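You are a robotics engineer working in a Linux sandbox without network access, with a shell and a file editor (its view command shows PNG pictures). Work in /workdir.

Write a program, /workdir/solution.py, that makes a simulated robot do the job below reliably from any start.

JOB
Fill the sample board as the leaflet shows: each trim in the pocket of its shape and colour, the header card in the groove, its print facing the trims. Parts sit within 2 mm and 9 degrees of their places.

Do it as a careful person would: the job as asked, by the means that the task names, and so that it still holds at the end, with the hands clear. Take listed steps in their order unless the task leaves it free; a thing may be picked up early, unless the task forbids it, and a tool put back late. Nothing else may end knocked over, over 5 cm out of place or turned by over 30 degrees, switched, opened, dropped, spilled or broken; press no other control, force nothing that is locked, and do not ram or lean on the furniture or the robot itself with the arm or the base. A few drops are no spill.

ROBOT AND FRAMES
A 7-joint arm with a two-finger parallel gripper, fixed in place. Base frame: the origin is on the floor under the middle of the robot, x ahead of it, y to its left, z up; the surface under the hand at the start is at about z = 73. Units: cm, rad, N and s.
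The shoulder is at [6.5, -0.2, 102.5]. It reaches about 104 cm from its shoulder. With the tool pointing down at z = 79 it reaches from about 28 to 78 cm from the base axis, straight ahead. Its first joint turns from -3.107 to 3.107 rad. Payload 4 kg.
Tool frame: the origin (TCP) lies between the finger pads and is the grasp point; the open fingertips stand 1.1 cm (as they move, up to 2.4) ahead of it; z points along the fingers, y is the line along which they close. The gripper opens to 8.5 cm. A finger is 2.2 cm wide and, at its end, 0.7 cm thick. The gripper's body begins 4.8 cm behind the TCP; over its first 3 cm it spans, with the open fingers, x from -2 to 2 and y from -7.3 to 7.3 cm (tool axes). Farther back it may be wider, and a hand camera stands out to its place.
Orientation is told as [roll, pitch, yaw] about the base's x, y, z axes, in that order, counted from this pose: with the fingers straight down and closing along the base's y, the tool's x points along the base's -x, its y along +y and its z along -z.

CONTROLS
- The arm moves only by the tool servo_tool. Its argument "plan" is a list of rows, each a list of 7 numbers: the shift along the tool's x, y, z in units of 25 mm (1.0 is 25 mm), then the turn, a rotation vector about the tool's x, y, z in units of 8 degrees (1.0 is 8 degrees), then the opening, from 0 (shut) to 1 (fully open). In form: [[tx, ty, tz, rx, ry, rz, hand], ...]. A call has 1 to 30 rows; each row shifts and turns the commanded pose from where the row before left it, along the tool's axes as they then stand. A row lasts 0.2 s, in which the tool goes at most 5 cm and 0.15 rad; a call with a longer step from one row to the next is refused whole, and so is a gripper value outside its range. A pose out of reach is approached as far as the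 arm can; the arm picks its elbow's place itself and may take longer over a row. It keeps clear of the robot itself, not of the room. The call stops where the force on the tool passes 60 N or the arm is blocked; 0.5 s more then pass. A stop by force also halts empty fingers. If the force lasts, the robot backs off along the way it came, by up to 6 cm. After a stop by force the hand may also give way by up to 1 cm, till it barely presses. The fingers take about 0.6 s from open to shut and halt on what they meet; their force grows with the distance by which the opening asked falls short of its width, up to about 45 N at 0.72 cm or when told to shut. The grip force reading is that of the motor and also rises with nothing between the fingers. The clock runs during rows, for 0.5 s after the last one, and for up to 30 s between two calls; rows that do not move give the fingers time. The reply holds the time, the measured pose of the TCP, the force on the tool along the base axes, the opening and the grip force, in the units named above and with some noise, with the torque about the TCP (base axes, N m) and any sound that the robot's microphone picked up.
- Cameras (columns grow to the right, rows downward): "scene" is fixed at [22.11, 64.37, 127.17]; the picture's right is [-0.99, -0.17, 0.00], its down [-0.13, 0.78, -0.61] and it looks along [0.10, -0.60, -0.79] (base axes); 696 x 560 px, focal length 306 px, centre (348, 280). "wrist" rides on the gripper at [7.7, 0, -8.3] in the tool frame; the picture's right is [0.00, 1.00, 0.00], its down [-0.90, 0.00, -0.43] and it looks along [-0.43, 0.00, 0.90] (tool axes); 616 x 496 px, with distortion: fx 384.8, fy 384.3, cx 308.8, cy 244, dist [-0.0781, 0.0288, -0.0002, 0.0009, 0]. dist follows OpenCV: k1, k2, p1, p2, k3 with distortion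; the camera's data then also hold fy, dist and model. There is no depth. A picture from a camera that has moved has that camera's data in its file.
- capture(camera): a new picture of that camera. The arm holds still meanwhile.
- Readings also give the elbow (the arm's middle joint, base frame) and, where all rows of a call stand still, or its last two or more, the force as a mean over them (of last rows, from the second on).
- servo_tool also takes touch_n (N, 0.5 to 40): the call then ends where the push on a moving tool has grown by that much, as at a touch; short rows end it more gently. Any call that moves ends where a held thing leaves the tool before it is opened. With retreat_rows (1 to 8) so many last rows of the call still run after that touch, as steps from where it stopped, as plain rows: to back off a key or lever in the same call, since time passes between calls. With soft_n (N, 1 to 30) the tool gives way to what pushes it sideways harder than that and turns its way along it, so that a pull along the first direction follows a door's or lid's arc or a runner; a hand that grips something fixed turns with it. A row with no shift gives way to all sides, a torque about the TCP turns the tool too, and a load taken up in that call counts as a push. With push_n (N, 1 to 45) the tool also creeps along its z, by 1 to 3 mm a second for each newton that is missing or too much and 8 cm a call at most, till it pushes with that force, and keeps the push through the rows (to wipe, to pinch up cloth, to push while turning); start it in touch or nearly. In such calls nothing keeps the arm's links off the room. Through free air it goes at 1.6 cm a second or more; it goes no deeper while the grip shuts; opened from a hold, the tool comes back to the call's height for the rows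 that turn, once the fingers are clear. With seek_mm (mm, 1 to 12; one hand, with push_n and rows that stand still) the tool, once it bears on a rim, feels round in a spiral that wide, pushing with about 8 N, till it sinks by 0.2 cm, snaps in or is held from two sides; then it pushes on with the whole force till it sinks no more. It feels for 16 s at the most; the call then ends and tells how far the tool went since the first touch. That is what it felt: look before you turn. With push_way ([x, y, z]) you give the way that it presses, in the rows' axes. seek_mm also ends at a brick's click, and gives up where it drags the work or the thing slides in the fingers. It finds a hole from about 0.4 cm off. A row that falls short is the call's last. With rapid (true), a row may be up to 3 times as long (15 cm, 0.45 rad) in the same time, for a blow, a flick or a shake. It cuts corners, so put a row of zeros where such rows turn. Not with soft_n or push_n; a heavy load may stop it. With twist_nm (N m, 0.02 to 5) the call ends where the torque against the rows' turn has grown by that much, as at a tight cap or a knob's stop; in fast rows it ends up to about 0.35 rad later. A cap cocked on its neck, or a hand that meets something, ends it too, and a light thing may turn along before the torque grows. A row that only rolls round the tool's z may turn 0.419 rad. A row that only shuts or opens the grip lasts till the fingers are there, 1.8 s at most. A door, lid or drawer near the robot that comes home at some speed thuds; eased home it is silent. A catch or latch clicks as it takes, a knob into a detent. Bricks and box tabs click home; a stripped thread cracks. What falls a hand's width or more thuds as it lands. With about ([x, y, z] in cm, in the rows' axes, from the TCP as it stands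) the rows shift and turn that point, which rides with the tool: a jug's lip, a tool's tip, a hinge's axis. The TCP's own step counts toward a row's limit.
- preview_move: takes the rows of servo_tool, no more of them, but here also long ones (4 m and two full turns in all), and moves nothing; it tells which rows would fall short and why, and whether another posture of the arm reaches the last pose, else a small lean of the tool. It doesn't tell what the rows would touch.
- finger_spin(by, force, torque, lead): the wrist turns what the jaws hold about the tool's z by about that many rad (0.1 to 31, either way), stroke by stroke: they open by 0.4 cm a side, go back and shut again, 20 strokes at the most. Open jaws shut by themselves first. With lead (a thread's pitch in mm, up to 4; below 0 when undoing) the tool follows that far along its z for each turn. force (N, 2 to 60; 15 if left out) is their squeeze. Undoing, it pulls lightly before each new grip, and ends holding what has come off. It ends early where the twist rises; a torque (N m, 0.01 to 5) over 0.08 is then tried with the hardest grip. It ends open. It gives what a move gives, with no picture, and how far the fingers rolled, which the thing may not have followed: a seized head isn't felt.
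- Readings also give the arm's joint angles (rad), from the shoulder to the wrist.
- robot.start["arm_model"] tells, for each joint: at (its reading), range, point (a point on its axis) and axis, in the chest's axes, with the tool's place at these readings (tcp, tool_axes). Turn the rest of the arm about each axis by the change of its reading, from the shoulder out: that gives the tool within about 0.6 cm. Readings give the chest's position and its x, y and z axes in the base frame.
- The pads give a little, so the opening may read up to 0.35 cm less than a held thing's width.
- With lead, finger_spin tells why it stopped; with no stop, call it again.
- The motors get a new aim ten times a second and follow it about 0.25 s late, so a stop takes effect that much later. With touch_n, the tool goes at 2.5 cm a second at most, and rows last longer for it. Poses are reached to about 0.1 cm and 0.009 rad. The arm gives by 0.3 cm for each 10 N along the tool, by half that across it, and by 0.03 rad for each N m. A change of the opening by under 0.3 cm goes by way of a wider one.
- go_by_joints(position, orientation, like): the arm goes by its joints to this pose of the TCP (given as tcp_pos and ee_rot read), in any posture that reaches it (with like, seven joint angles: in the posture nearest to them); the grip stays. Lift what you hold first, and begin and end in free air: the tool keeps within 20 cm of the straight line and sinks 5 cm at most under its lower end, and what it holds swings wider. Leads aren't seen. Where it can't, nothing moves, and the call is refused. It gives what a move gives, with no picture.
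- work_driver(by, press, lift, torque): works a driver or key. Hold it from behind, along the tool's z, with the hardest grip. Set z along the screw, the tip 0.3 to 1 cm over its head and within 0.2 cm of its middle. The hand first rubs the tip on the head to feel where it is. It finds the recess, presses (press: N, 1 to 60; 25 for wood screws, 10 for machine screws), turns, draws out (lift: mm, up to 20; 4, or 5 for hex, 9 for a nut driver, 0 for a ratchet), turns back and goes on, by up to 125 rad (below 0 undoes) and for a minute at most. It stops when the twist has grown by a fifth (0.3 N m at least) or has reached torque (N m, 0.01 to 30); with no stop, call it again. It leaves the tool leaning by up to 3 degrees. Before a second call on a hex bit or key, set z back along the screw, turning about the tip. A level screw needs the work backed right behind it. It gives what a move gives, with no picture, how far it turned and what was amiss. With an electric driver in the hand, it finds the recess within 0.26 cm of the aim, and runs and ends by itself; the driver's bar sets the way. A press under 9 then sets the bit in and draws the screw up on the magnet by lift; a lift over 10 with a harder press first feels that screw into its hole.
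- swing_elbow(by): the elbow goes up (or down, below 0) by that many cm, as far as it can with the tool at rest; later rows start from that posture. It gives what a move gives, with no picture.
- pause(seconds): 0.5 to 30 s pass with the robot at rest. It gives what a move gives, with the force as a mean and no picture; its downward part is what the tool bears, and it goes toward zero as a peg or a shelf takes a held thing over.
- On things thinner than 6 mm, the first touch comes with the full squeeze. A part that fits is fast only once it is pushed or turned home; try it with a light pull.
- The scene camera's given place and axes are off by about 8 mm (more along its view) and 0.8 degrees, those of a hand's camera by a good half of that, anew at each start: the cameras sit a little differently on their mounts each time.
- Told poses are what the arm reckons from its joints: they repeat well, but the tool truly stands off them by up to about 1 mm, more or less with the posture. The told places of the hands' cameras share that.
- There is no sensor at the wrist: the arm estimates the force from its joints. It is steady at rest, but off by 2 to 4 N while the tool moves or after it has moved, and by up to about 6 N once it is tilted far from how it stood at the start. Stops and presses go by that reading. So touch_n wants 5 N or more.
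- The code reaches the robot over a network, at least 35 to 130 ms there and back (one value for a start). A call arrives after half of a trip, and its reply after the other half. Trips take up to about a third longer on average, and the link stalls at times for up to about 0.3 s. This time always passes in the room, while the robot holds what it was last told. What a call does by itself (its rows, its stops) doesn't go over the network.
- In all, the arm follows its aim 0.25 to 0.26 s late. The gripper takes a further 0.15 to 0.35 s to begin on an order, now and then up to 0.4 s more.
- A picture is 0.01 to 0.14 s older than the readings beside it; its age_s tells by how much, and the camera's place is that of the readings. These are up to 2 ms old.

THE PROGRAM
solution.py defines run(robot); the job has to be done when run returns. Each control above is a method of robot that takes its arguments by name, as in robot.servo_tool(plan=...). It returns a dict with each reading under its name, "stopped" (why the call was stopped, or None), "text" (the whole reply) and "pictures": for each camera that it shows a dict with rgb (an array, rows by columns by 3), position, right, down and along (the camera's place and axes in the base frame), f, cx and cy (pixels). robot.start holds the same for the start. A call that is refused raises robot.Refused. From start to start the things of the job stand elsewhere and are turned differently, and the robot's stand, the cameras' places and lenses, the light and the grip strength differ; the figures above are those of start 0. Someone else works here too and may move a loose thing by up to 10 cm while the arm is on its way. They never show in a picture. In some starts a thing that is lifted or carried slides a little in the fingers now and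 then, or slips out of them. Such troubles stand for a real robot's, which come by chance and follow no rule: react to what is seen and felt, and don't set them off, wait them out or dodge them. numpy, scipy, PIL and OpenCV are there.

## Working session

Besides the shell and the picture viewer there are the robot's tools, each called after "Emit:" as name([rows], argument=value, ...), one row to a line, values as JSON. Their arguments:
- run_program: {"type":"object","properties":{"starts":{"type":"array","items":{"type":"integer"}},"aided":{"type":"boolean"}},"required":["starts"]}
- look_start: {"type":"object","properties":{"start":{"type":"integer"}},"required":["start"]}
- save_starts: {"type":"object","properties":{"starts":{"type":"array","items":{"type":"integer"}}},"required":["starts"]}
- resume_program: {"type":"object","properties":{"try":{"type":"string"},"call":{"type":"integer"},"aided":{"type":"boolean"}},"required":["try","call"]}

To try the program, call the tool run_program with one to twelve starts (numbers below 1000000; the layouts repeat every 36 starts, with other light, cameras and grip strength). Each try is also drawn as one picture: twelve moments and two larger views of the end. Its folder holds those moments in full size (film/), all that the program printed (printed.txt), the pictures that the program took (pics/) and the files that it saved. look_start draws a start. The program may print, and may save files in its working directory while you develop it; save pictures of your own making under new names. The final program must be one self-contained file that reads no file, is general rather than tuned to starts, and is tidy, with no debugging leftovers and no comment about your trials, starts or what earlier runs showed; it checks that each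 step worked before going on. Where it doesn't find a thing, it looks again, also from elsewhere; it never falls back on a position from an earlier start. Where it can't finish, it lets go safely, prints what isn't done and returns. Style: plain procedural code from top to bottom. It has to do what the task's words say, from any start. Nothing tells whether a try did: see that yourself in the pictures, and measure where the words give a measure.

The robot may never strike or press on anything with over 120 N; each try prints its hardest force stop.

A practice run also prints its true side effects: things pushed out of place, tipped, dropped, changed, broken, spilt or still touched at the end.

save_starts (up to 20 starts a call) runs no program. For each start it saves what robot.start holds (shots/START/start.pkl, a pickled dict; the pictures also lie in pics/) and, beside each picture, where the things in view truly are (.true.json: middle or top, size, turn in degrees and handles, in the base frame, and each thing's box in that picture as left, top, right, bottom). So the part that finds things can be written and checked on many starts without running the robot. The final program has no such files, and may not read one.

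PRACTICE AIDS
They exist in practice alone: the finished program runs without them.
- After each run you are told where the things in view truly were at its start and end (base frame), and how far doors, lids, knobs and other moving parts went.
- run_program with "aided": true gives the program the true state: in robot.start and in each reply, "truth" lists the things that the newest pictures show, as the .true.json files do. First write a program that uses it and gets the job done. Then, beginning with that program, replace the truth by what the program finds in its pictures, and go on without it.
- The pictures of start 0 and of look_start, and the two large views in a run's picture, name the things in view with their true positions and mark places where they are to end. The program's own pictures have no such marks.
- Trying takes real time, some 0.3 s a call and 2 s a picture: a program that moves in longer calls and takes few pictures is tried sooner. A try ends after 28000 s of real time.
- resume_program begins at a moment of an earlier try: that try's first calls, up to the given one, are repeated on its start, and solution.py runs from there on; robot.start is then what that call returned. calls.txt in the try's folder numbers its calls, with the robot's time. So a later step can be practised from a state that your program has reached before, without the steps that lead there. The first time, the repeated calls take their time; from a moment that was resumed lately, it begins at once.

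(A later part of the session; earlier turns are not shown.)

View /workdir/v/slip749.png

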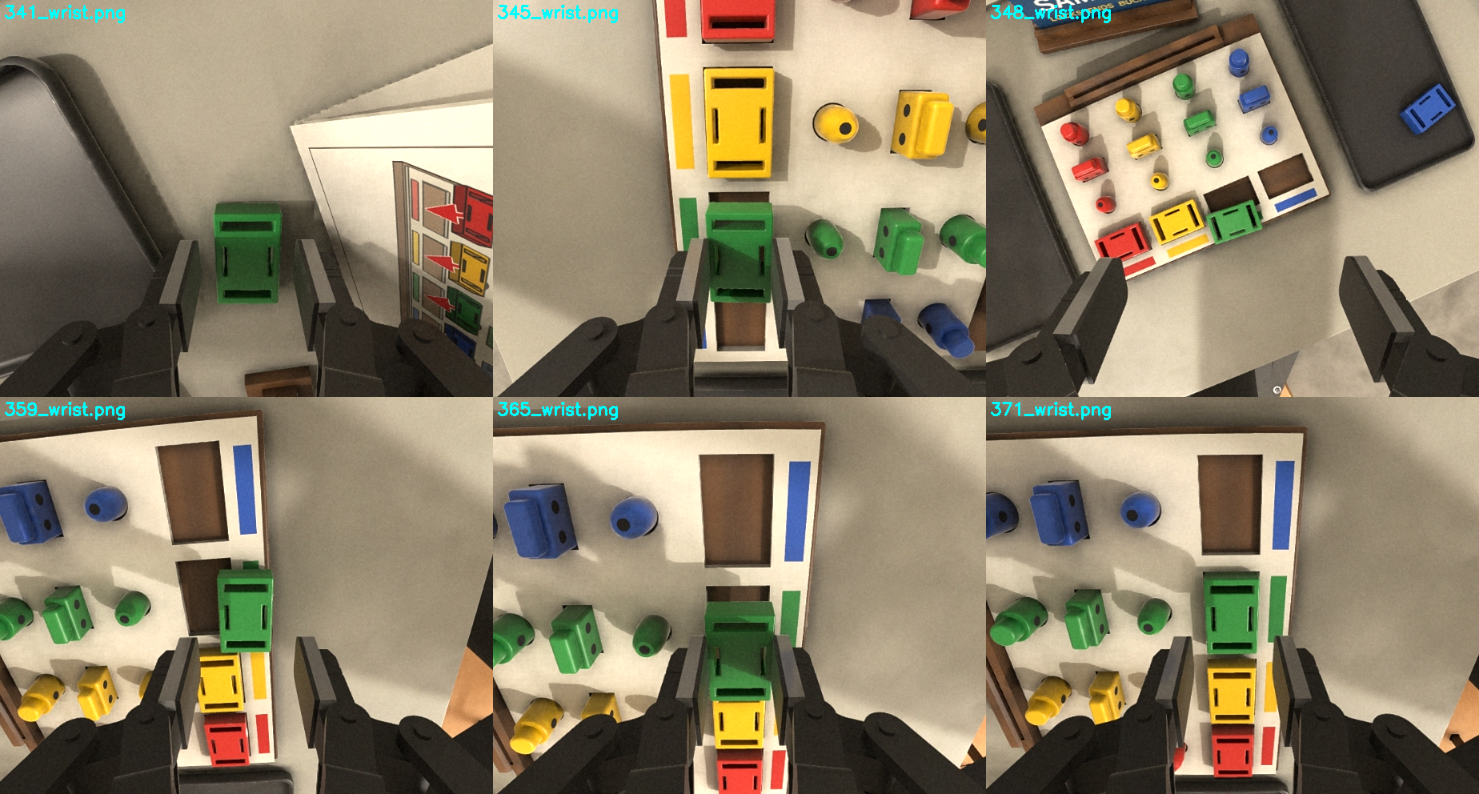

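```bash
cd /workdir && sed -n 1398,1412p solution.py && sed -n 1479,1600p solution.py && sed -n 1761,1802p solution.py && python3 -c "import ast;ast.parse(open('solution.py').read());print('ok')"
```

```text
def holding(job, part):
    return job.reply["opening"] > 0.6 * part.width and "left the tool" not in str(job.reply["stopped"])


def let_go(job, play=RELEASE_PLAY):
    """Open a little and draw the fingers straight up."""
    set_opening(job, job.reply["opening"] + play)
    send(job, [shifted(job.aim, rise * UP) for rise in (0.2, 0.6, 1.2, 2.2, HOVER, HOVER)])


def set_down_here(job):
    touch_down(job, job.tool[2, 3] - job.table_z, 0.2)
    let_go(job)


def lower_into(job, tool, depth, spread):
    """Sink the held part toward the tool's goal. Gives how far the tool stays above that.

    Where the part meets the rim, it is rubbed lightly round an ellipse with the half axes in spread.
    """
    if not glide(job, shifted(tool, (job.aim[2, 3] - tool[2, 3]) * UP), 0.3):
        return np.inf
    if not feel_down(job, max(job.aim[2, 3] - tool[2, 3] - depth - 0.3, 0.1), 0.15):
        above = shifted(tool, (depth + 0.25) * UP)
        send(job, [above] + line(above, shifted(tool, -0.1 * UP), 0.08), pressing=True, touch_n=5)
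    height = job.tool[2, 3] - tool[2, 3]
    if height < 0.12:
        return height
    rows = int(np.linalg.norm(spread[0]) * 250)
    spiral = [shifted(tool, (1 - t) * np.array([np.cos(t * rows / 2.5), np.sin(t * rows / 2.5)]) @ spread
                      + (height - 0.08 - 0.07 * t) * UP) for t in np.linspace(0, 1, rows)]
    send(job, spiral, pressing=True, touch_n=14)
    glide(job, shifted(tool, (job.tool[2, 3] - tool[2, 3]) * UP))
    bottom = shifted(tool, (min(height - depth, 0) - 0.1) * UP)
    send(job, line(job.aim, bottom, 0.08), pressing=True, touch_n=5)
    return job.tool[2, 3] - tool[2, 3]


def put_in_pocket(job, part, tool):
    """Carry the held trim to its pocket and seat it. True if it went in and was let go."""
    for attempt, radius in enumerate((0.12, 0.22)):
        if not travel(job, shifted(tool, (POCKET_DEPTH + 1.2) * UP), part) or not holding(job, part):
            return False
        view = look(job)
        track_held(job, view, part)
        if not follow_board(job, view) and attempt == 0:
            regain_board(job)
            tool = seated_tool(job, part)
            continue
        tool = seated_tool(job, part)
        height = lower_into(job, tool, POCKET_DEPTH, radius * np.eye(3)[:2])
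        if not holding(job, part):
            return False
        if height < SUNK:
            let_go(job)
            view = look(job)
            part.pose = place_of(job, part)
            follow_board(job, view)
            if not check_seat(job, [view], part):
                inspect(job, part, part.pose)
            return True
    return False


def put_down(job, part, tool):
    """Set the held trim down by touch where the tool's pose says. True if that spot was still free."""
    if not travel(job, shifted(tool, HOVER * UP), part) or not holding(job, part):
        return False
    view = look(job)
    track_held(job, view, part)
    if spot_trims(job, [hiding(view, [corners_of(part)])]):
        return False
    feel_down(job, HOVER - 1.2, 0.3)
    touch_down(job, job.aim[2, 3] - tool[2, 3] + 0.7)
    if job.tool[2, 3] - tool[2, 3] > 1.4 and holding(job, part):
        glide(job, shifted(job.aim, HOVER * UP), 1.0)
        return False
    part.pose = job.tool @ part.in_hand
    let_go(job, PICK_PLAY)
    inspect(job, part, part.pose)
    return True


def give_up_hold(job, part):
    """Put the trim down on a free spot if it is still held; if it isn't, it has to be looked for."""
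    for _ in range(3):
        part.pose = None
        if not holding(job, part):
            return
        solids, points = obstacles(job), hand_points(part.width + PICK_PLAY)
        pose = job.tool @ part.in_hand
        spots = [spot for spot in free_spots(job, solids, pose[:3, 3])
                 if np.linalg.norm(spot[:2] - pose[:2, 3]) > 3]
        goals = spot_goals(part, pose, np.eye(3), spots)
        tools = [(cost, goal @ inverse(part.in_hand)) for cost, goal in goals]
        tools.sort(key=lambda pair: pair[0] + awkwardness(job, solids, pair[1], points))
        if tools and put_down(job, part, tools[0][1]):
            return
    part.pose = None
    set_down_here(job)


def drag_out(job, part):
    """Draw a trim that can't be gripped into the open, under a light press. True if there was a way."""
    drag = plan_drag(job, part)
    if drag is None:
        return False
    set_opening(job, 0.0)
    if travel(job, shifted(drag.tool, 1.5 * UP)) and touch_down(job, 2.2):
        pressed = shifted(job.aim, -0.15 * UP)
        send(job, [pressed] + line(pressed, shifted(pressed, drag.shift), 0.2), pressing=True, touch_n=12)
    glide(job, shifted(job.aim, HOVER * UP), 0.5)
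    inspect(job, part, shifted(part.pose, drag.shift))
    return True


def place_trim(job, part):
    for _ in range(14):
        if (part.pose is None and not search_for(job, part)) or part.seated:
            return
        part.tries += 1
        move = plan_move(job, part)
        if move is None:
            if not drag_out(job, part):
                return
        elif pick_up(job, part, move):
            if not (put_in_pocket if move.final else put_down)(job, part, move.put):
                give_up_hold(job, part)


# ---------------------------------------------------------------- moving the card

CARD_TOP = rectangle_rim(0, 0, 14.0, 0.3, 0.04, outward=-1) + (0, 0, 5.5, 0, 0, 0)
CARD_OPENING = 2.2


def tipped(pose, side, angle):
def check_board(job):
    """Look over the whole board, and closely at any trim that doesn't seem to be in its place."""
    doubtful = [part for part in job.parts[:-1] if part.seated]
    for spin in (70 * DEG, -70 * DEG):
        view = view_of(job, job.board[:3, 3], 28, heading(job.board[:, 1]) + spin, 0.0)
        if not follow_board(job, view):
            regain_board(job)
        doubtful = [part for part in doubtful if not check_seat(job, [view], part)]
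    for part in doubtful:
        inspect(job, part, part.pose)


def fill_board(job):
    for _ in range(3):
        for part in job.parts:
            if not part.seated:
                (place_card if part.kind == "card" else place_trim)(job, part)
        check_board(job)
        if all(part.seated for part in job.parts):
            return


def run(robot):
    start = robot.start
    tool = tool_pose(start)
    parts = [SimpleNamespace(kind=kind, colour=colour, pose=None, seated=False, tries=0, misses=[])
             for kind, colour in [*product(KINDS, COLOURS), ("card", "header")]]
    job = SimpleNamespace(robot=robot, reply=start, arm=measure_arm(start), tool=tool, aim=tool, parts=parts,
                          opening=FULL_OPENING, mount=inverse(tool) @ told_pose(start["pictures"]["wrist"]))
    try:
        if any(survey(job) for _ in range(3)):
            fill_board(job)
        else:
            print("The sample board was not found.")
    except robot.Refused as refusal:
        print(f"The robot refused a move: {refusal}")
        job.aim = job.tool
        if job.opening == 0:
            set_down_here(job)
    for part in job.parts:
        if not part.seated:
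            print(f"Not done: the {part.colour} {part.kind} is not in its place.")
ok
```

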